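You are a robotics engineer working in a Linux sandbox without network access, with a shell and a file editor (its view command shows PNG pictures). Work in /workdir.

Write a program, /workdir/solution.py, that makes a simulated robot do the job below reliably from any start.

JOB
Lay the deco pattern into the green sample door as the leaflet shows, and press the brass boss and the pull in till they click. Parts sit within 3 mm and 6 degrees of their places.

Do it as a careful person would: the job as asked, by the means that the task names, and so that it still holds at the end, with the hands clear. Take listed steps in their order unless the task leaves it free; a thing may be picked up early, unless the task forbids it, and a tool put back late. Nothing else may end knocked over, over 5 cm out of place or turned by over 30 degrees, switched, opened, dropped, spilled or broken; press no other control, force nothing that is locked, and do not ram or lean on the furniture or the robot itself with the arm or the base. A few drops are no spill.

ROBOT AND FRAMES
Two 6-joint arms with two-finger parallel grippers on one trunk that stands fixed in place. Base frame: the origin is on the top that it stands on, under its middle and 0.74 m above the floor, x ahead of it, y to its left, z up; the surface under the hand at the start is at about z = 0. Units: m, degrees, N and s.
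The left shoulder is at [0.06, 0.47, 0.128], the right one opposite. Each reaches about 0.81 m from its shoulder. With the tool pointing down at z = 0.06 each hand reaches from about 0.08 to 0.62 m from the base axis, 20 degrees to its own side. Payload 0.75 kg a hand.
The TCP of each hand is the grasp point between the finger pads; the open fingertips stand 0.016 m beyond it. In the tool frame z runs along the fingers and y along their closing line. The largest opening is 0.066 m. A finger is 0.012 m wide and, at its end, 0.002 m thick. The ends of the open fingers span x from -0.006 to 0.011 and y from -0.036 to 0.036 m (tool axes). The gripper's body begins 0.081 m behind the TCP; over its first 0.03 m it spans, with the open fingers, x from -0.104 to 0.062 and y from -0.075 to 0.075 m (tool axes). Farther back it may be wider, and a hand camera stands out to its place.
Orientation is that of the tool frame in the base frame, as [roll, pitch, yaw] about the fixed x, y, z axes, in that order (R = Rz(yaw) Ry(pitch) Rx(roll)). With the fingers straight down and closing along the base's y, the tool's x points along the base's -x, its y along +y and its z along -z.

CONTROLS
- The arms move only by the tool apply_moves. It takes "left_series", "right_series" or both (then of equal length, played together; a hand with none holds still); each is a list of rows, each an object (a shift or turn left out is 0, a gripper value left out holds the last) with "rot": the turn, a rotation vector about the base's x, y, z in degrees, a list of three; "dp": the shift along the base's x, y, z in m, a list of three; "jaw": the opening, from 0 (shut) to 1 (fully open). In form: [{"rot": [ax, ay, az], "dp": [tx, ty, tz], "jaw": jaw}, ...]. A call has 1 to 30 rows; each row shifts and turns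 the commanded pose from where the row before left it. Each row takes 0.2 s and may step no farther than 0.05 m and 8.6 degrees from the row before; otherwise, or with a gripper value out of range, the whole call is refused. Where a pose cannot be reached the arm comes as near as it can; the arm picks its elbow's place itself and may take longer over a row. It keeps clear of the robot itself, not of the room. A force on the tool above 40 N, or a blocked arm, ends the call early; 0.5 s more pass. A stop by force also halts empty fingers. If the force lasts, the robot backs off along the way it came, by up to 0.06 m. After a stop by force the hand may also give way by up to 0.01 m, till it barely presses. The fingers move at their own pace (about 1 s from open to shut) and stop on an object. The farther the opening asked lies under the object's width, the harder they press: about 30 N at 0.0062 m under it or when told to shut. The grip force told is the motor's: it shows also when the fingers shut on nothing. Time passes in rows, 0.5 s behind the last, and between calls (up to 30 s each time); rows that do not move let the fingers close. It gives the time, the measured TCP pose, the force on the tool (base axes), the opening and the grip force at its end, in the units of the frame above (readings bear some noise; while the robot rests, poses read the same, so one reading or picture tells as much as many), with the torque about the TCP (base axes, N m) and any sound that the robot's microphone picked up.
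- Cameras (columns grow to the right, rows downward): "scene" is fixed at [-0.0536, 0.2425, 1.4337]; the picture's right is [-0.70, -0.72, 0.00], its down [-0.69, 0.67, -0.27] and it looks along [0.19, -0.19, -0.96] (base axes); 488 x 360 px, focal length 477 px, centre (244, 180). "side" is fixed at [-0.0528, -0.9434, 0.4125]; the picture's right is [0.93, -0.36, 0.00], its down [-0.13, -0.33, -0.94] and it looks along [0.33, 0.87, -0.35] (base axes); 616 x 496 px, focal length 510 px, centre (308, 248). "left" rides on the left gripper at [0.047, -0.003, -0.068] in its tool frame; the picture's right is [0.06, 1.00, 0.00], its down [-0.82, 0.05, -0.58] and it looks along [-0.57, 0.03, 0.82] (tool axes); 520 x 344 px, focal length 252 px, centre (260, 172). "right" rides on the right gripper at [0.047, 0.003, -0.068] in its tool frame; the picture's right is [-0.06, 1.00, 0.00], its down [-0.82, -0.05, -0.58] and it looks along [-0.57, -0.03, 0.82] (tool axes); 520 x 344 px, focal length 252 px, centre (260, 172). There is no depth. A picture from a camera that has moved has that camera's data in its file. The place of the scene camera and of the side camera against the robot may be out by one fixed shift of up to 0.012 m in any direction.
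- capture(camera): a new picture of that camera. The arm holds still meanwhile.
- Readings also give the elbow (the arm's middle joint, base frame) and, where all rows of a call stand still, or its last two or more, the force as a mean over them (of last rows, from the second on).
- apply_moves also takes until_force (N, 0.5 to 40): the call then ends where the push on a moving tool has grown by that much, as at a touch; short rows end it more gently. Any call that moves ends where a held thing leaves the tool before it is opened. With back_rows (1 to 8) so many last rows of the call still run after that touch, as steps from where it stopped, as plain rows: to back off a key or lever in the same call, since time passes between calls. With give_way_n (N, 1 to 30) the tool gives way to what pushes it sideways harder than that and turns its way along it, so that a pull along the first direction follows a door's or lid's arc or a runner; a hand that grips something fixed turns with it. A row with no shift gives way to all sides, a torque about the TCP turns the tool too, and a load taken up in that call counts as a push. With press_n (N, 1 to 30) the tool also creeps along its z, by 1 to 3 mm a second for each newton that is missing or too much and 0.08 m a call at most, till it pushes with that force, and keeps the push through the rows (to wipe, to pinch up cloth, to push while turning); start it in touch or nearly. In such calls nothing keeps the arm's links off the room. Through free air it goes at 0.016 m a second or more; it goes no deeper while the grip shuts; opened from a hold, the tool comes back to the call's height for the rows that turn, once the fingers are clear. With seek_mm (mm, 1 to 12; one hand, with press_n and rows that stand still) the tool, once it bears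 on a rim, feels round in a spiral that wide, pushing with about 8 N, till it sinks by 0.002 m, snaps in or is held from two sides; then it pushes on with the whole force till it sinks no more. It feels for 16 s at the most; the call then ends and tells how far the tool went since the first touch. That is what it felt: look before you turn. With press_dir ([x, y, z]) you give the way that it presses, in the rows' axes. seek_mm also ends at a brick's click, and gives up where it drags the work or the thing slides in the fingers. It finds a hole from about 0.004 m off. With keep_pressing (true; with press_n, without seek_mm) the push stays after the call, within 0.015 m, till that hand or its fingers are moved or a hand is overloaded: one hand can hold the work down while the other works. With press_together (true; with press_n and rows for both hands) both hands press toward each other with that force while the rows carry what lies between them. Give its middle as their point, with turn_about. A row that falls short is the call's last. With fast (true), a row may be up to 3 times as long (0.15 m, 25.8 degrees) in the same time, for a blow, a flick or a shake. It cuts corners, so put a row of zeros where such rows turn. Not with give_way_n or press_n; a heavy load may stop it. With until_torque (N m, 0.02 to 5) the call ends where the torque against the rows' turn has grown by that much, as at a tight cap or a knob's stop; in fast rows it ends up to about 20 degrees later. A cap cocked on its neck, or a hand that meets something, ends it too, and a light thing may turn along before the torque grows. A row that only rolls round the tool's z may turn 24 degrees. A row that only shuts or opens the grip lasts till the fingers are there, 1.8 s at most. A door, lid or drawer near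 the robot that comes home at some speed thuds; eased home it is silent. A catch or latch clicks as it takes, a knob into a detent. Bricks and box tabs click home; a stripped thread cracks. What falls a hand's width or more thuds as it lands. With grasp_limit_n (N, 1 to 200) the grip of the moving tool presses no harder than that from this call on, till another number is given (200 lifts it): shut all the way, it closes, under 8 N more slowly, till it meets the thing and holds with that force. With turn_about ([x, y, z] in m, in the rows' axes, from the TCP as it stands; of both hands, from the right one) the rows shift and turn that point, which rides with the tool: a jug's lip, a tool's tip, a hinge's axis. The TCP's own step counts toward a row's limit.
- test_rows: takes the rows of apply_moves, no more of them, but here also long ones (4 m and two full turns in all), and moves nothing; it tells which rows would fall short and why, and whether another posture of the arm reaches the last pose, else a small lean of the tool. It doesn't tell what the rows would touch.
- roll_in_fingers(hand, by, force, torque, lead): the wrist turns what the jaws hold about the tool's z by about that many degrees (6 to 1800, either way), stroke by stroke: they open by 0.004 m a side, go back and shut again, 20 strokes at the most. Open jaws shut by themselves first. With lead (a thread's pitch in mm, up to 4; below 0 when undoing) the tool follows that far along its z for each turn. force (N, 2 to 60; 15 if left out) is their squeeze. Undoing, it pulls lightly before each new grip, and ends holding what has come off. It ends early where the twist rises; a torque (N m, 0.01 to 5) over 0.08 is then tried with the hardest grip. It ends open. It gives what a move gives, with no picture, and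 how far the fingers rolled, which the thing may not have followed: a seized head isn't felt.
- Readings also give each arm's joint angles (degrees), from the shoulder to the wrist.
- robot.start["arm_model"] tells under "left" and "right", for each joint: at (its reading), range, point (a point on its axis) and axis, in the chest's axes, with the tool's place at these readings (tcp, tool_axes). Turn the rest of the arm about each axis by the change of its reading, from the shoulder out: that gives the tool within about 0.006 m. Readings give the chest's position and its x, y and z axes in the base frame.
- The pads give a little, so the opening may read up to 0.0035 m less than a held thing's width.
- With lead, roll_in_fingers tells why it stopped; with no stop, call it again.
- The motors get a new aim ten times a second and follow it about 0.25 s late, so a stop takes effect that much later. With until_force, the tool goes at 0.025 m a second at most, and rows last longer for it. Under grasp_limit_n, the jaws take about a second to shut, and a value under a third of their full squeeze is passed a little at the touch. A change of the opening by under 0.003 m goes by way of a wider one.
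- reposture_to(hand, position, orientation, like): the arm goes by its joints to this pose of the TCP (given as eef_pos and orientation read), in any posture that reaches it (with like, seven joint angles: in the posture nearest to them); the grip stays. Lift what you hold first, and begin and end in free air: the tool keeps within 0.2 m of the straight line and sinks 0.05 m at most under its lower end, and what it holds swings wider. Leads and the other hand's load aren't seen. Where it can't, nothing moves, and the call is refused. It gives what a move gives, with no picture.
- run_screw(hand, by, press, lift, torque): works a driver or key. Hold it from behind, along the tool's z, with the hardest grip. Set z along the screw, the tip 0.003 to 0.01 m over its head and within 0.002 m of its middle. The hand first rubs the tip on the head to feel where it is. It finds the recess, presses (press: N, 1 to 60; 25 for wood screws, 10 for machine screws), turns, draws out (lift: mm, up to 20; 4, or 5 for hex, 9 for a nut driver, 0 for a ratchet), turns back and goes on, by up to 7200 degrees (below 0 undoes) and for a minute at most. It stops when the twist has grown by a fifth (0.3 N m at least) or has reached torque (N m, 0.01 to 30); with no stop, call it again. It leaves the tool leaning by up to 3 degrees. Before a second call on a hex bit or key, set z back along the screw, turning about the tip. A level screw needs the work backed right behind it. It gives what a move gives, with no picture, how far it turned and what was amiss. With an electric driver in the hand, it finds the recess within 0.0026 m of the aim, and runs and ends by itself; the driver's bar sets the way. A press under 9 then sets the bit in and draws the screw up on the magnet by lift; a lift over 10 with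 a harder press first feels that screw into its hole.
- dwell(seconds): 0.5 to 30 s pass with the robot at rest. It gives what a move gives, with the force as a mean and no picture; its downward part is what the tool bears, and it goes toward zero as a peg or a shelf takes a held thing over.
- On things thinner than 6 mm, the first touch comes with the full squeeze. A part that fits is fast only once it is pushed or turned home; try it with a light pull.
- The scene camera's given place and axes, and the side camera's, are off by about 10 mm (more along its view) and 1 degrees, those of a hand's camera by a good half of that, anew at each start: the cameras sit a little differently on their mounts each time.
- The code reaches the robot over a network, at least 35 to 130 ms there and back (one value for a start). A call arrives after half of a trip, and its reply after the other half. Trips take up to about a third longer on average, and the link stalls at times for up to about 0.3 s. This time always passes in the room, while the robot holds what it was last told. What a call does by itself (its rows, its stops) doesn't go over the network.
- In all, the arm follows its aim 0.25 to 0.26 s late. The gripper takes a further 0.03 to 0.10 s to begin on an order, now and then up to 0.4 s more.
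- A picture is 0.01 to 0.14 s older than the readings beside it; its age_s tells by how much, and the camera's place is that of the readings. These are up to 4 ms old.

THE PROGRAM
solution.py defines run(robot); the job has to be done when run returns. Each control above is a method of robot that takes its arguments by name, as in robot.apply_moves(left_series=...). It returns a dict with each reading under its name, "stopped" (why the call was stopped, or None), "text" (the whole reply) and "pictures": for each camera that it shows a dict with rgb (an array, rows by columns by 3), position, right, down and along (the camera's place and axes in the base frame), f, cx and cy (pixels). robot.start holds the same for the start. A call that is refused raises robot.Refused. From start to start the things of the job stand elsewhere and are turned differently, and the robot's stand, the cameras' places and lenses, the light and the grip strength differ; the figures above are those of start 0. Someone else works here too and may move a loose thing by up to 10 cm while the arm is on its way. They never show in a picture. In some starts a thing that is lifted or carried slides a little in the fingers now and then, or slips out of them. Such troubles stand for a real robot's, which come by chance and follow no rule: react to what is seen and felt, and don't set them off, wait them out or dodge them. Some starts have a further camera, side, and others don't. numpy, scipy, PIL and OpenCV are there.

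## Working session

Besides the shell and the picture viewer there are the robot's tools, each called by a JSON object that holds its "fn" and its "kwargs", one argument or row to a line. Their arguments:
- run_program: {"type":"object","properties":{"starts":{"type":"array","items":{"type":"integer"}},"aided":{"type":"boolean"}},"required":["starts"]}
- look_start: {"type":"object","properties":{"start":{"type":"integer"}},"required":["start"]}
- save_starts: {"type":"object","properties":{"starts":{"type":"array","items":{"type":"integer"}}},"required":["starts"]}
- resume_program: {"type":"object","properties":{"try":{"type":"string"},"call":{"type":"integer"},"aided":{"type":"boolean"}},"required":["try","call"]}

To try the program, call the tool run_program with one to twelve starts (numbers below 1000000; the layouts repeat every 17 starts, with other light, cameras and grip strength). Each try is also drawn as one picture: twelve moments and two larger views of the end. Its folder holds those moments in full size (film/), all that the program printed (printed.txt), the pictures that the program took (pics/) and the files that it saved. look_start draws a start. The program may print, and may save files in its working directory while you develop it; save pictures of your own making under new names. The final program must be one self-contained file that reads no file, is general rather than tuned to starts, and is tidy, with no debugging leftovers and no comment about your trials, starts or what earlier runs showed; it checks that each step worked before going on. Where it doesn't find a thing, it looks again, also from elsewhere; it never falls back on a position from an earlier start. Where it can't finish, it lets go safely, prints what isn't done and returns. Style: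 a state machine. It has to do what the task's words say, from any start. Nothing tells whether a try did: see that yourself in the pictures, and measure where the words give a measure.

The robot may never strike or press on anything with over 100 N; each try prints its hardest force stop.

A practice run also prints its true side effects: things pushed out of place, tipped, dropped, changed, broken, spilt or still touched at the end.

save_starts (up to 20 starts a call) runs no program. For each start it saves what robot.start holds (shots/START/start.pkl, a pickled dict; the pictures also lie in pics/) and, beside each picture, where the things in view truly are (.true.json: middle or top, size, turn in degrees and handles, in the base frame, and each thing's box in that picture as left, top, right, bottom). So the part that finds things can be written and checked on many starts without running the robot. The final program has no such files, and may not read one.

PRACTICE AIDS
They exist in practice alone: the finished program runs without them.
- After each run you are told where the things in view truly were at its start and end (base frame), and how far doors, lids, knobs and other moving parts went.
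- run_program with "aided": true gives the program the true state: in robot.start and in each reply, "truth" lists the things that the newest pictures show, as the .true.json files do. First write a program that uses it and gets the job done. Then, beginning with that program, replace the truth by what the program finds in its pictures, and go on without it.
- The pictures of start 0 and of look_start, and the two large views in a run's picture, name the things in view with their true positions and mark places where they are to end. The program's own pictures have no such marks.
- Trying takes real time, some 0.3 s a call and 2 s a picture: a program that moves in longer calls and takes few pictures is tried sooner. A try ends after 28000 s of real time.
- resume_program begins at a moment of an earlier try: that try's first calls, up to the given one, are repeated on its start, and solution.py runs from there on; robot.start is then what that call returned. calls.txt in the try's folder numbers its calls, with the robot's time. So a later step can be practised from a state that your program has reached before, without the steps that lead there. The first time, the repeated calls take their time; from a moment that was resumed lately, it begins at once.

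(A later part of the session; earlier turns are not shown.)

```bash
cd /workdir; cat src/50_hand.py src/55_room.py; cat ed.py; cat mk.sh build.sh
```

```text
# ---------------------------------------------------------------------------- hands

class Stopped(Exception):
    """A call of the robot ended early."""


def stride(start, end):
    """The turn (base axes) and the shift from one pose to another."""
    return np.r_[rot_vector(end[:3, :3] @ start[:3, :3].T), end[:3, 3] - start[:3, 3]]


def rows_along(poses):
    strides = [stride(start, end) for start, end in zip(poses, poses[1:])]
    return [{"rot": (step[:3] / DEG).tolist(), "dp": step[3:].tolist()} for step in strides]


def rest(rows):
    return [{"dp": [0.0, 0.0, 0.0]} for _ in range(rows)]


class Hand:
    """One arm with its gripper and camera. Its poses are true ones, in the common frame."""

    def __init__(self, robot, side):
        self.robot, self.side = robot, side
        self.sign = 1 if side == "left" else -1
        self.linkage = Linkage(robot.start, side)
        self.clicked = False
        self.parked = False
        self.held = None  # the pose in the tool frame of the part in the fingers
        self.note(robot.start)
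        picture = robot.start["pictures"][side]
        self.given_mount = inv(self.reading) @ camera_pose(picture)
        self.calibration = Calibration(self.linkage)
        self.find_mount([picture])
        self.base = np.eye(4)  # where this arm's own base frame lies in the common one

    def note(self, reply):
        turn = Rotation.from_euler("xyz", reply[f"{self.side}_orientation"], degrees=True)
        self.reading = pose(turn.as_matrix(), reply[f"{self.side}_eef_pos"])
        self.opening = reply[f"{self.side}_grip_width"]
        self.fell_short = any("out of reach" in key for key in reply)
        for sound in re.findall("snap|click|pop", str(reply.get("heard"))):
            self.clicked = sound != "pop"

    def find_mount(self, pictures):
        """Find the camera's pose on the tool, from where the open fingers show in its pictures.

        Among the brighter values of each pixel, little but the black fingers stays dark."""
        given = self.given_mount
        blend = np.percentile([picture["rgb"] for picture in pictures], 75, axis=0)
        view = View(dict(pictures[0], rgb=blend), given)
        fits = [fit_model(view, finger_marks(self.opening), shift(x * MM, 0, z * MM),
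                          spread(0.6, [5, 4, 7]), pivot=shift(*given[:3, 3]))
                for x, z in ((0, 0), *product((7, -7), (9, -9)))]
        self.calibration.first_mount = inv(max(fits, key=evidence).frame) @ given

    @property
    def tool(self):
        return self.base @ self.calibration.true_tool(self.reading)

    def look(self):
        picture = self.robot.capture(camera=self.side)["pictures"][self.side]
        self.reading = camera_pose(picture) @ inv(self.given_mount)
        tool = self.tool
        view = View(picture, tool @ self.calibration.mount())
        view.mask_fingers(tool, self.opening)
        return view

    def posture(self, waist, radius, height, lean=0, roll=0):
        """A pose from degrees and metres, mirrored for the right arm, leaning as the wrist allows."""
        tools = np.array([self.linkage.from_polar(
            [self.sign * waist * DEG, radius, height, self.sign * roll * DEG, 0, (lean - less) * DEG])
            for less in range(0, 30, 3)])
        return self.base @ tools[np.isinf(self.linkage.strain(tools, 1)).argmin()]

    def bearing(self, point):
        """The waist angle (as for a posture) and the distance of a point."""
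        x, y, _ = point - self.linkage.shoulder
        return self.sign * np.arctan2(y, x) / DEG, np.hypot(x, y)

    def drawn_in(self, tool, radius=np.inf):
        return self.base @ self.linkage.drawn_in(inv(self.base) @ tool, radius)

    def path(self, goals, step=35 * MM):
        """Readings that lead through these poses, swinging about the waist between them."""
        poses = [self.reading]
        for goal in goals:
            start = self.linkage.polar(poses[-1])
            end = self.linkage.polar(self.calibration.reading_for(inv(self.base) @ goal))
            for count in range(1, 200):
                leg = [self.linkage.from_polar(polar) for polar in np.linspace(start, end, count + 1)]
                strides = np.array([stride(a, b) for a, b in zip(leg, leg[1:])])
                if norm(strides[:, :3]).max() < 8.4 * DEG and norm(strides[:, 3:]).max() < step:
                    break
            poses += leg[1:]
        return poses

    def reaches(self, *goals):
        """Whether the robot itself finds this way clear of its body and within its limits."""
        poses = self.path([self.drawn_in(goal) for goal in goals])
        poses = poses[:1] + poses[:0:-(1 + len(poses) // 30)][::-1]
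        reply = self.robot.test_rows(**{f"{self.side}_series": rows_along(poses)})
        return f"{self.side} hand would fall short" not in reply

    def play(self, rows, **options):
        for first in range(0, len(rows), 30):
            reply = self.robot.apply_moves(**{f"{self.side}_series": rows[first:first + 30]}, **options)
            self.note(reply)
            if reply["stopped"]:
                raise Stopped(reply["stopped"])

    def move(self, *goals, opening=None, step=35 * MM):
        rows = rows_along(self.path([self.drawn_in(goal) for goal in goals], step)) + rest(2)
        if opening is not None:
            rows[0]["jaw"] = min(opening / WIDEST, 1.0)
        self.play(rows)

    def turn_joints(self, *stages):
        """Turn the joints through these angles, each set counted from where they are now."""
        poses = [self.reading]
        for start, end in zip((np.zeros(6), *stages), stages):
            count = 1 + int(abs(end - start).sum() / (3 * DEG))
            poses += [self.linkage.turned(self.reading, angles)
                      for angles in np.linspace(start, end, count + 1)[1:]]
        self.play(rows_along(poses) + rest(2))

    def grip(self, opening):
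        self.play([{"jaw": min(opening / WIDEST, 1.0)}])

    def draw_back(self, distance):
        self.move(self.tool @ shift(z=-distance), step=15 * MM)

    def let_go(self, spare):
        self.held = None
        self.grip(self.opening + spare)


# ------------------------------------------------------------------------- planning

# The gripper's body with its camera, and the fingers, in the tool frame.
BODY_LOW, BODY_HIGH = np.array([-0.104, -0.075, -0.14]), np.array([0.062, 0.075, -0.081])
CAMERA, SIGHT = np.array([0.06, 0, -0.05]), np.array([-0.57, 0, 0.82])
BODY = np.array([*product(*map(np.linspace, BODY_LOW, BODY_HIGH, (4, 4, 2))), CAMERA])
FINGERS = MM * np.array([(x, side * thick, z) for side in (1, -1) for xs, thick, z in (
    ((-3, 7), 2, 16), ((-7, 9), 6, 6), ((-14, 13), 14, -14)) for x in xs])
SPARE = 20 * MM  # how much wider than a part the fingers open to take it


def finger_points(openings):
    return FINGERS + np.multiply.outer(openings / 2, np.sign(FINGERS) * [0, 1, 0])


def gap_between(tools, openings, others, other_openings):
    """How near the fingers and bodies of two grippers come to each other."""
    def one_way(frames, own_openings, openings):
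        x, y, z = np.moveaxis(at_poses(frames, finger_points(own_openings)), -1, 0)
        back, out = TIP[2] - z, abs(y) - openings[..., None] / 2
        fingers = np.max([abs(x - TIP[0]) - 6 * MM - 0.3 * back, -out, out - 2 * MM - 0.4 * back, -back], 0)
        body = at_poses(frames, BODY)
        bodies = np.minimum(norm(body - body.clip(BODY_LOW, BODY_HIGH)), norm(body - CAMERA) - 30 * MM)
        return np.minimum(fingers.min(-1), bodies.min(-1) - 20 * MM)

    relative = np.linalg.inv(others) @ tools
    return np.minimum(one_way(relative, openings, other_openings),
                      one_way(np.linalg.inv(relative), other_openings, openings))


def crowding(gaps):
    """The cost of passing this close to something."""
    return np.where(gaps > 1 * MM, (np.maximum(12 * MM - gaps, 0) / (6 * MM)) ** 2, np.inf)


def alike(part, others):
    return [other for other in others if other.kind is part.kind and overlap(part, other)]


class Room:
    """What is known of the things on the table."""

    def __init__(self, hands):
        self.shoulders = [hand.linkage.shoulder for hand in hands]
        self.door = self.leaflet = None
        self.seated = {}  # {pocket: its part's pose in the door's frame}
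        self.sightings = []
        self.tried = []  # the parts as they lay each time a hand set out for one
        self.refuted = []  # those of them that weren't there

    def tries(self, part):
        return len(alike(part, self.tried))

    def loose(self):
        """The parts believed to lie about, the surest first."""
        def support(part):
            refutations = len(alike(part, self.refuted))
            merit = sum(other.merit for other in alike(part, self.sightings))
            return merit / 6 ** refutations - 0.02 * (refutations > 0)

        believed = [part for part in self.sightings if support(part) > 0 and self.tries(part) < 10]
        wanted = Counter(pocket.kind for pocket in POCKETS if pocket not in self.seated)
        parts = []
        for part in apart(sorted(believed, key=lambda part: (-support(part), -part.merit))):
            wanted[part.kind] -= 1
            parts += [part] * (wanted[part.kind] >= 0)
        return parts

    def missing(self):
        """The kinds of which fewer parts are known than are still needed."""
        wanted = Counter(pocket.kind for pocket in POCKETS if pocket not in self.seated)
        return list(wanted - Counter(part.kind for part in self.loose()))

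    def inlaid(self):
        return [Part(pocket.kind, self.door @ frame) for pocket, frame in self.seated.items()]

    def forget(self, part):
        self.sightings = [other for other in self.sightings if not overlap(part, other)]

    def fixture_gap(self, points):
        """How far points are from the robot's own feet and from the leaflet."""
        z = points[..., 2]
        gaps = [norm(points[..., :2]) - np.where(z < 0.05, 0.055, 0.03)]
        for shoulder in self.shoulders:
            radius = norm(points[..., :2] - shoulder[:2])
            gaps += [np.maximum(radius - wide, z - high)
                     for wide, high in ((0.1, 0.045), (0.07, 0.085), (0.04, 0.15))]
        if self.leaflet is not None:
            x, y, _ = np.moveaxis(apply(inv(self.leaflet), points), -1, 0)
            gaps.append(np.max([z * np.sin(LEAFLET_LEAN) - x * np.cos(LEAFLET_LEAN),
                                abs(y) - LEAFLET_WIDTH / 2, z - LEAFLET_HEIGHT], axis=0))
        return np.min(gaps, axis=0)

    def gap(self, points, parts=()):
        """How far points are from the fixtures, the door and these parts."""
        door = np.maximum(DOOR_SLAB.distance(apply(inv(self.door), points)), points[..., 2] - DOOR_TOP)
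        return np.min([self.fixture_gap(points), door]
                      + [part.kind.gap(apply(inv(part.frame), points)) for part in parts], axis=0)

    def is_table(self, points):
        free = self.fixture_gap(points * [1, 1, 0]) > 0
        return free & (points[..., 0] > -0.1) & (abs(points[..., 1]) < 0.72)

    def is_open_table(self, points):
        return self.is_table(points) & (self.gap(points * [1, 1, 0]) > 0)

    def costs(self, hand, tools, widths, parts, easy_reach):
        """How bad it is for a hand to be at each of these poses, open for a part this wide."""
        costs = hand.linkage.strain(inv(hand.base) @ tools, easy_reach)
        possible = np.isfinite(costs)
        openings = np.broadcast_to(widths + SPARE, costs.shape)[possible]
        body, fingers = at_poses(tools[possible], BODY), at_poses(tools[possible], finger_points(openings))
        costs[possible] += crowding(np.minimum(
            np.minimum(self.gap(body, parts), body[..., 2]).min(-1) - 8 * MM,
            np.minimum(self.gap(fingers, parts), 3 * fingers[..., 2]).min(-1)))
        return costs


# A way to move a part. `fetch` and `hold` are the tool's poses in the part's frame, before and
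# after the fingers shut. The goal is its seat in the pocket, or a place on the table from which
# it is easier to take there, or None if it has to be turned over first.
Plan = namedtuple("Plan", "cost part hand fetch hold width goal pocket relayed")
FETCH_REACH, FINE_REACH = 0.555, 0.525  # up to where the arm is steady enough for either
RELAY_COST = 4.0


def cheapest(plans):
    return min(plans, key=lambda plan: plan.cost)


class Planner:
    """Chooses the part, the hand and the hold."""

    def __init__(self, hands, room):
        self.hands, self.room = hands, room
        self.shunned = []  # (hand, pose of its tool, penalty, how near counts as the same)

    def shun(self, hand, tool, out_of_reach=False):
        """Note that something didn't work with the tool at this pose."""
        self.shunned.append((hand, tool, 30, 0.08) if out_of_reach else (hand, tool, 3, 0.2))

    def other(self, hand):
        return self.hands[hand is self.hands[0]]

    def others(self, part):
        return [other for other in self.room.loose() if not overlap(part, other)] + self.room.inlaid()

    def costs(self, hand, tools, widths, parts=(), easy_reach=FINE_REACH):
        costs = self.room.costs(hand, tools, widths, parts, easy_reach)
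        for shunning, tool, penalty, likeness in self.shunned:
            if shunning is hand:
                costs += penalty * ((abs(tools - tool) * [1, 1, 1, 4]).max((-1, -2)) < likeness)
        return costs

    def viewpoint(self, hands, point, distance, yaw, lean=25):
        """A hand and a pose, turned and leaning about as told, from which its camera looks at a point."""
        turns, leans = np.array(list(product(range(-90, 91, 15), range(-25, 36, 15)))).T
        tools = np.array([shift(*point) @ turned_by(z=yaw + turn) @ turned_by(y=tip) @ pose(DOWN)
                          @ shift(*-distance * SIGHT) for turn, tip in zip(turns, leans)])
        costs = np.array([np.minimum(self.costs(hand, tools, WIDEST - SPARE, (), FETCH_REACH), 100)
                          for hand in hands]) + (turns / 30) ** 2 + ((leans - lean) / 20) ** 2
        hand, tool = np.unravel_index(costs.argmin(), costs.shape)
        return hands[hand], tools[tool]

    def fetches(self, hand, part, grips):
        """For each hold, the best pose to fetch the part in, and its cost."""
        tools = part.frame @ grips.fetches
        costs = self.costs(hand, tools, grips.widths[:, None], self.others(part), FETCH_REACH)
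        costs += (SWAYS / (8 * DEG)) ** 2
        costs[tools[..., 2, 2] > -np.cos(55 * DEG)] = np.inf
        return grips.fetches[np.arange(len(costs)), costs.argmin(1)], costs.min(1) + grips.costs

    def seats(self, hand, pocket):
        """The ways in which a part fits a pocket, and their costs in each hold."""
        seats, grips = self.room.door @ pocket.seat @ pocket.kind.symmetries, pocket.kind.grips
        return seats, self.costs(hand, seats[:, None] @ grips.holds, grips.widths)

    def free_places(self, part):
        """Level poses on the table at which a part is clear of everything else."""
        spots = np.array(list(product(np.arange(0.1, 0.56, 0.04), np.arange(-0.48, 0.5, 0.04), [0])))
        around = spots[:, None] + np.insert(circle(part.kind.radius, 12), 2, 0, axis=1)
        others = self.others(part)
        room = np.minimum(self.room.gap(around, others).min(1), self.room.gap(spots, others) - 15 * MM)
        return np.array([flat_pose(x, y, yaw * DEG) for (x, y, _), yaw
                         in product(spots[room >= min(15 * MM, np.sort(room)[-5])], range(0, 360, 30))])

    def stopovers(self, part, pocket):
        """For each hand and hold: the best place to set a part down, and the cost from there on."""
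        frames, grips = self.free_places(part), part.kind.grips
        there = {hand: self.costs(hand, frames[:, None] @ grips.holds, grips.widths, (), FETCH_REACH)
                 for hand in self.hands}
        onward = np.min([(costs + grips.costs + self.seats(hand, pocket)[1].min(0)).min(1)
                         for hand, costs in there.items()], axis=0)
        onward = np.minimum(onward, 50) + RELAY_COST + norm(frames[:, :2, 3] - part.frame[:2, 3])
        totals = {hand: costs + onward[:, None] for hand, costs in there.items()}
        return {hand: (frames[total.argmin(0)], total.min(0)) for hand, total in totals.items()}

    def direct(self, part, pocket):
        """The best way to take a part and put it into a pocket without letting go."""
        plans, grips = [], part.kind.grips
        for hand in self.hands:
            fetches, fetch_costs = self.fetches(hand, part, grips)
            seats, costs = self.seats(hand, pocket)
            seat, hold = np.unravel_index((costs + fetch_costs).argmin(), costs.shape)
            plans.append(Plan(costs[seat, hold] + fetch_costs[hold], part, hand, fetches[hold],
                              grips.holds[hold], grips.widths[hold], seats[seat], pocket, False))
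        return cheapest(plans)

    def relay(self, part, pocket):
        """The best way to set a part down on the table where it can be taken in a better hold."""
        plans, grips = [], part.kind.grips
        for hand, (places, costs) in self.stopovers(part, pocket).items():
            fetches, fetch_costs = self.fetches(hand, part, grips)
            hold = (costs + fetch_costs).argmin()
            plans.append(Plan(costs[hold] + fetch_costs[hold], part, hand, fetches[hold],
                              grips.holds[hold], grips.widths[hold], places[hold], pocket, True))
        return cheapest(plans)

    def meetings(self, giver, kind, hold, width):
        """Poses in the air at which the other hand can take a held part, and their costs in each hold.

        The two tools point down and toward each other, like the arms of a V."""
        grips = kind.grips
        down, across = (unit(hold[:3, 2] + sign * grips.holds[:, :3, 2]) for sign in (1, -1))
        axes = np.tile(np.eye(4), (len(down), 1, 1))
        axes[:, :3, :3] = np.stack([np.cross(down, across) * -giver.sign, across * -giver.sign, -down], 1)
        frames = np.array([shift(x, 0, z) @ turned_by(y=tip) @ axes for x, z, tip
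                           in product((0.22, 0.3), (0.2, 0.27, 0.34), (-15, 0, 15))])
        costs = (self.costs(giver, frames @ hold, width) + 5 * frames[..., 2, 3]
                 + self.costs(self.other(giver), frames @ grips.holds, grips.widths))
        costs[:, grips.holds[:, :3, 2] @ hold[:3, 2] < -0.9] = np.inf
        gaps = gap_between(hold, np.array(width + 6 * MM), grips.holds, grips.widths + SPARE)
        return frames, costs + 2 * crowding(gaps) + grips.costs / 2

    def turn_over(self, part, pocket):
        """The best way to pick up a part that isn't face up, so that the other hand can take it."""
        plans, grips = [], part.kind.odd_grips
        for hand in self.hands:
            fetches, costs = self.fetches(hand, part, grips)
            for hold in np.argsort(costs)[:12]:
                meeting = self.meetings(hand, part.kind, grips.holds[hold], grips.widths[hold])[1].min()
                plans.append(Plan(costs[hold] + meeting + 2 * RELAY_COST, part, hand, fetches[hold],
                                  grips.holds[hold], grips.widths[hold], None, pocket, True))
        return cheapest(plans)

    def take_over(self, plan):
        """The other hand's plan for taking a held part, with that part at the pose where they meet."""
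        kind, taker, grips = plan.part.kind, self.other(plan.hand), plan.part.kind.grips
        frames, costs = self.meetings(plan.hand, kind, inv(plan.hand.held), plan.width)
        places, onward = self.stopovers(plan.part, plan.pocket)[taker]
        meeting, hold = np.unravel_index((costs + onward).argmin(), costs.shape)
        return Plan(costs[meeting, hold] + onward[hold], Part(kind, frames[meeting, hold]), taker,
                    grips.holds[hold], grips.holds[hold], grips.widths[hold], places[hold], plan.pocket, True)

    def put_aside(self, plan):
        """Where to set down a held part, the same way up as it lay."""
        kind, frame = plan.part.kind, plan.part.frame
        x, y, _ = plan.part.middle
        frames = self.free_places(plan.part) @ shift(-x, -y, -apply(frame, kind.corners)[:, 2].min()) @ frame
        costs = self.costs(plan.hand, frames @ inv(plan.hand.held), plan.width)
        return frames[(np.minimum(costs, 50) + norm(frames[:, :2, 3] - (x, y))).argmin()]

    def best(self, pockets, parts):
        """Share out the parts among these pockets, and plan the easiest move."""
        plans = [[self.direct(part, pocket) for pocket in pockets] for part in parts]
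        costs = np.array([[min(plan.cost, 20) + norm(plan.goal[:2, 3] - plan.part.frame[:2, 3])
                           for plan in line] for line in plans])
        tries = [self.room.tries(part) for part in parts]
        part, pocket = min(zip(*linear_sum_assignment(costs)),
                           key=lambda pair: costs[pair] + 2 * max(tries[pair[0]] - 2, 0))
        plan, part, pocket = plans[part][pocket], parts[part], pockets[pocket]
        if plan.cost > RELAY_COST + 4:
            plan = cheapest([plan, self.relay(part, pocket)])
        return plan if np.isfinite(plan.cost) else self.turn_over(part, pocket)
def edit(p,*pairs):
    s=open(p).read()
    for a,b in pairs:
        if isinstance(a,tuple): a=s[s.index(a[0]):s.index(a[1])]
        assert s.count(a)==1,(p,a[:60],s.count(a))
        s=s.replace(a,b)
    open(p,'w').write(s)
#!/bin/bash
cd /workdir; ./build.sh; cat lib.py dev/harness.py $@ > solution.py; python -c "import solution"
#!/bin/bash
cd /workdir; cat src/[1-8]*.py > lib.py
```

```bash
cd /workdir; cat src/10_head.py src/30_vision.py src/36_parts.py
```

```text
"""Lay the deco pattern into the sample door and press the boss and the pull home.

The arms' readings are only roughly true, so all fine work goes by the hand cameras:
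outline models of the fingers, the door and the parts are fitted to their pictures.
A state machine (class Job) takes the parts in the order of the leaflet.

Units are metres, radians and newtons. A pose is a 4 x 4 matrix. A twist is a rotation
vector followed by a shift.
"""
import re
from collections import Counter, namedtuple
from copy import copy
from functools import partial
from itertools import islice, product

import cv2
import numpy as np
from scipy.ndimage import gaussian_filter1d, maximum_filter1d
from scipy.optimize import linear_sum_assignment
from scipy.spatial.transform import Rotation

cv2.setNumThreads(1)

MM = 0.001
DEG = np.pi / 180
UP = np.array([0.0, 0.0, 1.0])
DOWN = np.diag([-1.0, 1.0, -1.0])  # the tool's axes with the fingers straight down


# ---------------------------------------------------------------------------- poses

def rot(vector):
    return cv2.Rodrigues(np.array(vector, float))[0]


def rot_z(angle):
    return rot([0, 0, angle])


def rot_vector(matrix):
    return Rotation.from_matrix(matrix).as_rotvec()


def pose(rotation=np.eye(3), position=(0, 0, 0)):
    result = np.eye(4)
    result[:3, :3], result[:3, 3] = rotation, position
    return result


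def shift(x=0.0, y=0.0, z=0.0):
    return pose(position=(x, y, z))


def flat_pose(x, y, yaw, z=0.0):
    return pose(rot_z(yaw), (x, y, z))


def turned_by(x=0.0, y=0.0, z=0.0):
    """A turn by degrees about z, then about y, then about x."""
    return pose(rot([x * DEG, 0, 0]) @ rot([0, y * DEG, 0]) @ rot_z(z * DEG))


def inv(frame):
    return pose(frame[:3, :3].T, -frame[:3, :3].T @ frame[:3, 3])


def apply(frame, points):
    return np.asarray(points) @ frame[:3, :3].T + frame[:3, 3]


def at_poses(frames, points):
    """The points as they lie at each of many poses."""
    return points @ np.swapaxes(frames[..., :3, :3], -1, -2) + frames[..., None, :3, 3]


def from_twist(twist):
    return pose(rot(twist[:3]), twist[3:])


def to_twist(frame):
    return np.r_[rot_vector(frame[:3, :3]), frame[:3, 3]]


def yaw_of(frame):
    return np.arctan2(frame[1, 0], frame[0, 0])


def tilt_of(frame):
    return np.arccos(min(abs(frame[2, 2]), 1.0))


def levelled(frame, z=0.0):
    return flat_pose(frame[0, 3], frame[1, 3], yaw_of(frame), z)


def norm(vectors):
    return np.linalg.norm(vectors, axis=-1)


def unit(vectors):
    return vectors / np.maximum(norm(vectors), 1e-12)[..., None]


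def angle_between(one, other):
    return np.arccos((one * other).sum(-1).clip(-1, 1))


def spread(turn, move):
    """Standard deviations of a twist, from degrees and millimetres (one or three of each)."""
    return np.r_[np.broadcast_to(turn, 3) * DEG, np.broadcast_to(move, 3) * MM]


# --------------------------------------------------------------------------- vision

def camera_pose(picture):
    axes = np.array([picture["right"], picture["down"], picture["along"]], float).T
    left, _, right = np.linalg.svd(axes)
    return pose(left @ right, picture["position"])


class View:
    """A picture, the best known pose of its camera, and the pixels that show no fingers."""

    def __init__(self, picture, frame):
        self.picture, self.frame = picture, frame
        self.image = np.asarray(picture["rgb"], np.float32)
        self.focal = picture["f"]
        self.centre = np.array([picture["cx"], picture["cy"]]) - 0.5
        self.clear = np.zeros(self.image.shape[:2], np.uint8)
        self.clear[2:-2, 2:-2] = 1

    @property
    def eye(self):
        return self.frame[:3, 3]

    def project(self, points):
        seen = (points - self.eye) @ self.frame[:3, :3]
        return seen[..., :2] / np.maximum(seen[..., 2:], 1e-3) * self.focal + self.centre

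    def colours(self, pixels):
        return cv2.remap(self.image, pixels.astype(np.float32), None, cv2.INTER_LINEAR,
                         borderMode=cv2.BORDER_REPLICATE)

    def shows(self, pixels):
        rows, columns = self.clear.shape
        cells = np.round(pixels).astype(int)
        return self.clear[cells[..., 1].clip(0, rows - 1), cells[..., 0].clip(0, columns - 1)] > 0

    def mask_fingers(self, tool, opening):
        covered = np.zeros_like(self.clear)
        for side in (1, -1):
            corners = self.project(apply(tool, (FINGER + [0, opening / 2, 0]) * [1, side, 1]))
            near, far = (corners[tip] + 900 * unit(corners[up] - corners[tip])
                         for up, tip in ((0, 1), (3, 2)))
            outline = np.array([near, corners[1], corners[2], far, (near + far) - corners[1]])
            cv2.fillPoly(covered, [np.round(outline).astype(np.int32)], 1)
        self.clear[cv2.dilate(covered, np.ones((7, 7), np.uint8)) > 0] = 0

    def masked(self, shapes, margin):
        """The same view without these polygons or lines, nor what lies within some pixels of them."""
        covered = np.zeros_like(self.clear)
        for shape in shapes:
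            cv2.fillPoly(covered, [np.round(self.project(shape)).astype(np.int32)], 1)
        view = copy(self)
        view.clear = self.clear * (cv2.dilate(covered, np.ones([2 * margin + 1] * 2, np.uint8)) == 0)
        return view

    def without(self, kind, frame):
        return self.masked([apply(frame, np.insert(prism.outline, 2, z, axis=1)) for prism in kind.prisms
                            for z in np.linspace(prism.low, prism.high, 12)], 4)


class Probe:
    """How edge-like the picture is along the normals of projected marks."""

    STEP = 0.5  # pixels between samples

    def __init__(self, view, marks, reach):
        pixels = view.project(marks.points)
        along = unit(view.project(marks.points + 0.1 * MM * marks.along) - pixels)
        across = (view.project(marks.points + 0.1 * MM * marks.across) - pixels) / (0.1 * MM)
        normals = np.c_[along[:, 1], -along[:, 0]]
        scale = (across * normals).sum(1)
        self.view, self.marks, self.pixels = view, marks, pixels
        self.normals = normals * np.sign(scale)[:, None]
        self.offsets = np.arange(-reach - 5, reach + 5 + self.STEP / 2, self.STEP)
        rays = pixels[:, None] + self.offsets[:, None] * self.normals[:, None]
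        colours = view.colours(rays)
        slopes = gaussian_filter1d(colours, 1.4, axis=1, order=1) / self.STEP
        sharp = slopes - gaussian_filter1d(slopes, 7.0, axis=1)
        contrast = norm(sharp) / np.sqrt(3)
        contrast[marks.falls] = np.maximum(-slopes[marks.falls, :, 0], 0)
        lines = marks.half > 0
        if lines.any():
            half = np.maximum(marks.half[lines] * abs(scale[lines]), 1.0) / self.STEP
            index = np.arange(len(self.offsets)) + np.zeros((len(half), 1), int)
            sides = [np.take_along_axis(
                slopes[lines], (index + sign * np.round(half).astype(int)[:, None]).clip(
                    0, len(self.offsets) - 1)[..., None], 1) for sign in (-1, 1)]
            contrast[lines] = np.sqrt(np.maximum(-(sides[0] * sides[1]).mean(2), 0))
        self.contrast = contrast * view.shows(rays)
        level = gaussian_filter1d(colours.mean(2), 6.0, axis=1)
        faint = np.where(marks.falls, 2.5, 1.0)[:, None] * (1.0 + 0.014 * level)
        crests = self.contrast >= maximum_filter1d(self.contrast, 5, axis=1)
        self.strength = crests * self.contrast ** 2 / (self.contrast ** 2 + faint ** 2)
        foot = view.project(marks.points - marks.wall[:, None] * np.cross(marks.across, marks.along)) - pixels
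        facing = ((view.eye - marks.points) * marks.across).sum(1) > 0
        wall = abs((foot * self.normals).sum(1)) * facing
        self.noise = np.where((wall > 0.3) & (wall < 3), 0.6 + 0.5 * wall, 0.5)
        self.noise = np.where(lines, 0.35, self.noise) * np.where(marks.wall < 0, 1.5, 1.0)

    def jacobian(self, pivot):
        """Pixels that each mark moves along its normal, for a twist in the pivot's frame."""
        axes = pivot[:3, :3]
        arms = self.marks.points - pivot[:3, 3]
        motions = [np.cross(axis, arms) for axis in axes.T] + list(axes.T)
        return np.stack([((self.view.project(self.marks.points + 1e-5 * motion) - self.pixels)
                          * self.normals).sum(1) / 1e-5 for motion in motions], axis=1)

    def softened(self, blur):
        """For each offset, the strength of the best edge nearby, fading over `blur` pixels."""
        result = self.strength.copy()
        for steps in range(1, min(int(2.5 * blur / self.STEP), len(self.offsets) - 1) + 1):
            faded = self.strength * np.exp(-0.5 * (steps * self.STEP / blur) ** 2)
            np.maximum(result[:, steps:], faded[:, :-steps], out=result[:, steps:])
            np.maximum(result[:, :-steps], faded[:, steps:], out=result[:, :-steps])
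        return result

    def support(self, offsets, table):
        index = ((offsets - self.offsets[0]) / self.STEP + 0.5).astype(np.int32)
        return table[np.arange(len(table)), index.clip(0, len(self.offsets) - 1)]

    def nearest(self, blur):
        """For each mark, the offset and the strength of the best edge nearby."""
        rows = np.arange(len(self.strength))
        faded = self.strength * np.exp(-0.5 * (self.offsets / blur) ** 2)
        best = faded[:, 1:-1].argmax(1) + 1
        before, peak, after = (self.contrast[rows, best + k] for k in (-1, 0, 1))
        fine = 0.5 * (before - after) / np.minimum(before - 2 * peak + after, -1e-6)
        return self.offsets[best] + self.STEP * fine.clip(-0.5, 0.5), faded[rows, best]


# quality: the share of the marks in view that lie on edges; sigma: what doubt remains.
Fit = namedtuple("Fit", "frame quality count information sigma")


def fit_model(view, model, guess, sigma, pivot=None):
    """Fit the pose of a model (its marks) to a picture.

    `sigma` is the doubt in the guess, as a twist in the frame `pivot`. A swarm of trial poses
    finds the right edges within that doubt, and least squares settle on them.
    """
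    pivot = guess if pivot is None else pivot
    hung = inv(pivot) @ guess

    def probe_at(twist, reach):
        marks = model.moved(pivot @ from_twist(twist) @ hung)
        marks = marks[view.shows(view.project(marks.points))]
        if len(marks) < 12:
            return None, None
        return Probe(view, marks, reach), pose(pivot[:3, :3], (pivot @ from_twist(twist))[:3, 3])

    lost = Fit(guess, 0.0, 0, np.zeros((6, 6)), sigma)
    random = np.random.default_rng(0)
    twist = np.zeros(6)
    for scatter in (1.0, 0.3):
        probe, centre = probe_at(twist, 3)
        if probe is None:
            return lost
        jacobian = probe.jacobian(centre)
        swing = np.median(norm(jacobian * sigma)) * scatter
        probe, _ = probe_at(twist, int(min(3.5 * swing + 3, 60)))
        some = slice(None, None, 1 + len(jacobian) // 250)
        swarm = random.normal(size=(2000, 6)) * sigma * scatter
        blur = max(swing / 3, 1.0)
        while True:
            support = probe.support((swarm @ jacobian[some].T).astype(np.float32),
                                    probe.softened(blur)[some]).mean(1)
            support -= 0.004 * (((twist + swarm) / sigma) ** 2).sum(1)
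            best = swarm[np.argsort(-support)[:40]]
            if blur < 0.9:
                break
            blur *= 0.65
            shape = np.linalg.cholesky(np.linalg.inv(
                jacobian.T @ jacobian / len(jacobian) / (0.7 * blur) ** 2
                + np.diag(4 / (sigma * scatter) ** 2)))
            swarm = np.vstack([best, np.repeat(best, 20, 0) + random.normal(size=(800, 6)) @ shape.T])
        twist = twist + best[0]
    for blur in (2.0, 1.5, 1.0, 1.0):
        probe, centre = probe_at(twist, 2)
        if probe is None:
            return lost
        jacobian = probe.jacobian(centre)
        offsets, strength = probe.nearest(blur)
        step = np.zeros(6)
        for _ in range(4):
            misses = (offsets - jacobian @ step) / probe.noise
            weights = strength / probe.noise ** 2 / (1 + (misses / blur) ** 2) / 4
            information = jacobian.T @ (weights[:, None] * jacobian)
            posterior = np.linalg.inv(information + np.diag(sigma ** -2.0))
            step = posterior @ (jacobian.T @ (weights * offsets) - twist / sigma ** 2)
        twist = twist + step
    return Fit(pivot @ from_twist(twist) @ hung, float(strength.mean()), len(strength),
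               information, np.sqrt(np.diag(posterior)))


def fit_part(view, kind, guess, sigma, pivot=None):
    return fit_model(view, kind.marks_at(guess, view.eye), guess, sigma, pivot)


def fit_closely(view, kind, guess, sigma, pivot=None):
    """Fit a part, and then again from starts near by: an arc fits nearly as well when slid along."""
    rough = fit_part(view, kind, guess, sigma, pivot)
    fits = [fit_part(view, kind, rough.frame @ slide, spread([0.4, 0.7, 0.5], [0.6, 0.6, 1]), pivot)
            for slide in kind.slides]
    return fits[np.argmax([fit.quality - 0.002 * rank for rank, fit in enumerate(fits)])]


def evidence(fit):
    """For choosing between models: each mark that is borne out counts for one, the others against."""
    return (fit.quality - 0.42) * fit.count


def door_marks(eye, seated):
    """The door's marks, given the parts in it as {pocket: pose in the door's frame}."""
    rim = DOOR_SLAB.rim
    marks = [rim[((eye - rim.points) * rim.across).sum(1) < 0]]
    marks += [pocket.seen_marks(eye) for pocket in POCKETS if pocket not in seated]
    for pocket, frame in seated.items():
        own = pocket.kind.seen_marks(apply(inv(frame), eye))
        marks.append(own[own.points[:, 2] > 5 * MM].moved(frame))
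    owners = np.repeat([None] * (len(marks) - len(seated)) + list(seated), [len(m) for m in marks])
    marks = Marks.joined(marks)
    hidden = np.zeros(len(marks), bool)
    for pocket, frame in seated.items():
        hidden |= (owners != pocket) & pocket.kind.hides(
            apply(inv(frame), marks.points), apply(inv(frame), eye), 1.5 * MM)
    return marks[~hidden]


def log_tints(colours):
    """Redness and yellowness, which shade doesn't change."""
    return -np.diff(np.log(colours + 8), axis=-1)


def colour_suits(view, kind, frame, table=None):
    """Whether what lies there has the part's colour, against the table's (else the surround's)."""
    xs, ys = np.meshgrid(*[np.linspace(-1, 1, 61) * (kind.radius + 30 * MM)] * 2)
    points = np.c_[xs.ravel(), ys.ravel(), np.full(xs.size, PART_HEIGHT if table is None else 9 * MM)]
    outside = kind.distance(points)
    pixels = view.project(apply(frame, points))
    colours, shown = view.colours(pixels[None])[0], view.shows(pixels)
    inner, outer = colours[shown & (outside < -2 * MM)], colours[shown & (abs(outside - 25 * MM) < 10 * MM)]
    if not len(inner) or not len(outer):
        return False
    if kind.clicks and np.percentile(inner[:, 1], 60) > 250:  # brass that glares shows no colour
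        return True
    table = outer if table is None else table
    tint = np.median(log_tints(inner), 0) - np.median(log_tints(table), 0)
    bright = np.percentile(inner.max(1), 70) > 0.5 * np.median(table.max(1))
    return bright and all(low < value < high for value, (low, high) in zip(tint, kind.tints))


def outline_guesses(top, edges, kind):
    """Poses at which the picture's edges run like the part's outline."""
    def template(yaw):
        rim = kind.prisms[0].rim.moved(flat_pose(0, 0, yaw))
        return top.edge_template(rim.points, rim.along, kind.radius)

    yaws = np.arange(0, 2 * np.pi / kind.turns, 9 * DEG) if kind.turns else [0.0]
    return [frame for _, frame in top.sweep(edges, template, yaws, 0.47)[:8]]


def brass_guesses(top):
    """Poses to try for the pull, which is too tall to have one outline: on yellow patches."""
    yellow = log_tints(top.image)[..., 1]
    patches = np.clip((yellow - np.median(yellow[top.valid])) / 0.25, 0, 1) * top.valid
    radius = norm(top.patch(36 * MM))
    core, around = radius < 12 * MM, (radius > 26 * MM) & (radius < 36 * MM)
    places = top.sweep(patches, lambda _: core / core.sum() - 2 * around / around.sum(), [0], 0.45)
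    return [place @ flat_pose(0, 0, yaw) for _, place in places[:4] for yaw in np.arange(9) * 20 * DEG]


class Part(namedtuple("Part", "kind frame merit", defaults=[5.0])):
    """A part at a pose. Its merit tells how well, how large and how whole it was seen there."""

    @property
    def middle(self):
        return self.kind.middle_at(self.frame)


def sighting(view, kind, fit):
    """The part that a fit shows, or None if the fit is poor."""
    whole = min(fit.count / len(kind.marks_at(fit.frame, view.eye)), 1)
    if fit.quality < 0.5 or whole < 0.7:
        return None
    size = min(7 * kind.radius / norm(view.eye - fit.frame[:3, 3]), 2)
    frame = levelled(fit.frame) if lies_ready(fit.frame) else fit.frame
    return Part(kind, frame, (fit.quality - 0.48) * whole ** 3 * size)


def lies_ready(frame):
    """Whether a part lies face up and flat on the table."""
    return frame[2, 2] > np.cos(5 * DEG) and frame[2, 3] < 9 * MM


def overlap(one, other):
    """Whether two parts claim the same place."""
    if norm(one.frame[:3, 3] - other.frame[:3, 3]) > one.kind.radius + other.kind.radius:
        return False
    large, small = sorted((one, other), key=lambda part: (tilt_of(part.frame) > 1, -part.kind.radius))
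    points = apply(inv(large.frame) @ small.frame, small.kind.prisms[0].rim.points)
    return norm(one.middle - other.middle) < 15 * MM or (large.kind.gap(points) < 5 * MM).mean() > 0.25


def apart(parts):
    """Those of the parts that overlap none before them."""
    kept = []
    for part in parts:
        if not any(overlap(part, other) for other in kept):
            kept.append(part)
    return kept


def below(view, cell, is_wanted):
    """The wanted part of what lies below a camera, laid flat at the height of the parts."""
    reach = view.eye[2] + 0.1
    top = TopView(view, PART_HEIGHT, view.eye[:2] - reach, view.eye[:2] + reach, cell)
    top.keep(is_wanted(top.points) & (norm(top.points[..., :2] - view.eye[:2]) < reach))
    return top


def find_parts(view, room):
    """The parts that lie face up on the table below a camera."""
    top = below(view, 2.5 * MM, room.is_open_table)
    if not top.valid.any():
        return []
    edges, guesses, found, sure = top.edges(), {}, [], []
    for kind in KINDS:
        shape = TEAL if kind is CREAM else kind
        if shape not in guesses:
            guesses[shape] = brass_guesses(top) if kind is PULL else outline_guesses(top, edges, shape)
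        for guess in guesses[shape]:
            taken = any(overlap(Part(kind, guess), part) for part in sure)
            if taken or not colour_suits(view, kind, guess):
                continue
            fit = fit_part(view, kind, guess, spread([0.3, 0.3, 6], [3, 3, 2]))
            part = sighting(view, kind, fit)
            found += [part] if part else []
            sure += [part] if part and fit.quality > 0.68 else []
    return apart(sorted(found, key=lambda part: -part.merit))


def without_known(view, room, kind):
    """The view with the door's edges and the loose parts of all but one kind masked out."""
    eye = apply(inv(room.door), view.eye)
    marks = Marks.joined(
        [door_marks(eye, room.seated), DOOR_SLAB.seen_marks(eye), MAT_EDGE]
        + [pocket.floor.moved(shift(z=DOOR_TOP - POCKET_FLOOR)) for pocket in POCKETS]).moved(room.door)
    marks = marks[view.shows(view.project(marks.points))]
    view = view.masked(marks.points[:, None] + marks.along[:, None] * [[2.5 * MM], [-2.5 * MM]], 2)
    for part in room.loose():
        if part.kind is not kind and view.shows(view.project(part.frame[:3, 3])):
            view = view.without(part.kind, part.frame)
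    return view


def resting_guesses(view, kind, spot, base):
    """Scored poses at which the edges near a spot run like the part's, resting in any way on a base."""
    def laid_flat(points):
        rays = points - view.eye
        return view.eye + rays * (base + 12 * MM - view.eye[2]) / rays[..., 2:]

    def template(rest, yaw):
        frame = flat_pose(*centre[:2], yaw, base) @ rest
        marks = kind.marks_at(frame, view.eye).moved(frame)
        points = laid_flat(marks.points)
        return top.edge_template(points - centre, laid_flat(marks.points + MM * marks.along) - points, reach)

    centre, reach = laid_flat(spot), kind.radius + 40 * MM
    top = TopView(view, centre[2], centre[:2] - reach, centre[:2] + reach, 2 * MM)
    edges, yaws = top.edges(), np.arange(36) * 10 * DEG
    return [(score, shift(z=base) @ frame @ rest) for rest in kind.rests
            for score, frame in top.sweep(edges, partial(template, rest), yaws, 0.25)[:2]]


def least_support(view, kind, frame):
    """How well a view bears out a part's edges, in the direction in which it does so least."""
    probe = Probe(view, kind.marks_at(frame, view.eye).moved(frame), 2)
    weights = (probe.normals @ circle(1, 12).T) ** 4 * view.shows(probe.pixels)[:, None]
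    return (probe.nearest(1.0)[1] @ weights / (weights.sum(0) + 2)).min()


def find_fallen(view, room, kind, near=None):
    """The parts of one kind that lie in any way on the table or the door, below a camera or near a point."""
    view = copy(view)
    fit = fit_model(view, door_marks(apply(inv(room.door), view.eye), room.seated), room.door,
                    spread(1, 4), shift(*view.eye))
    if fit.quality > 0.6 and fit.count > 150:
        view.frame = room.door @ inv(fit.frame) @ view.frame
    news = without_known(view, room, kind)
    top = below(news, 2.5 * MM, room.is_table)
    if not top.valid.any():
        return []
    disc = norm(top.patch(kind.radius)) < kind.radius
    busy = top.sweep(norm(top.edges()) ** 2, lambda _: disc / disc.sum(), [0], 0.03, 50 * MM)
    guesses = []
    for spot in [place[:3, 3] + PART_HEIGHT * UP for _, place in busy[:12]] if near is None else [near]:
        off_door = DOOR_SLAB.distance(apply(inv(room.door), spot))
        for base in [0] * int(off_door > -25 * MM) + [DOOR_TOP] * int(off_door < 25 * MM):
            guesses += resting_guesses(news, kind, spot, base)

    def is_free(frame):
        taken = any(overlap(Part(kind, frame), part) for part in room.inlaid() if part.kind is kind)
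        return not taken and room.gap(apply(frame, kind.corners)).min() > -12 * MM

    def fit_resting(frame):
        may_lean = room.gap(apply(frame, kind.corners), others).min() < 8 * MM
        sigma = spread([10, 10, 5], [3, 3, 6]) if may_lean else spread([1.5, 1.5, 5], 3)
        return fit_part(view, kind, frame, sigma, shift(*kind.middle_at(frame)))

    others = [part for part in room.loose() if part.kind is not kind]
    table = top.image[top.valid & room.is_open_table(top.points)]
    frames = (frame for _, frame in sorted(guesses, key=lambda guess: -guess[0]))
    likely = (frame for frame in frames if is_free(frame) and colour_suits(view, kind, frame, table))
    fits = sorted(map(fit_resting, islice(likely, 30)), key=evidence, reverse=True)
    parts = [sighting(view, kind, fit) for fit in fits]
    return apart([part for part in parts
                  if part and is_free(part.frame) and least_support(news, kind, part.frame) > 0.42])


def find_leaflet(views, door):
    """The middle of the leaflet's foot edge: where something pale begins beyond the door."""
    low, high = door[:2, 3] + [0.14, -0.55], door[:2, 3] + [0.6, 0.55]
    paleness, seen = 0, 0
    for view in views:
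        whole = TopView(view, 0, view.eye[:2] - 0.3, view.eye[:2] + 0.3, 10 * MM)
        table = np.percentile(log_tints(whole.image).sum(2)[whole.valid], 70)
        top = TopView(view, 0, low, high, 4 * MM)
        paleness += np.clip((table - log_tints(top.image).sum(2)) / 0.06 - 1.5, -1, 1) * top.valid
        seen += top.valid

    def template(yaw):
        x, y, _ = top.patch(0.27, yaw).transpose(2, 0, 1)
        board = (x > 0) & (x < 0.04) & (abs(y) < LEAFLET_WIDTH / 2)
        around = (x > -0.03) & (x < 0.04) & (abs(y) < LEAFLET_WIDTH / 2 + 0.04) & ~board
        return (board / board.sum() - around / around.sum()) / 2

    places = top.sweep(paleness / np.maximum(seen, 1), template, np.arange(-20, 21, 2) * DEG, 0.3)
    return places[0][1] if places else None
```

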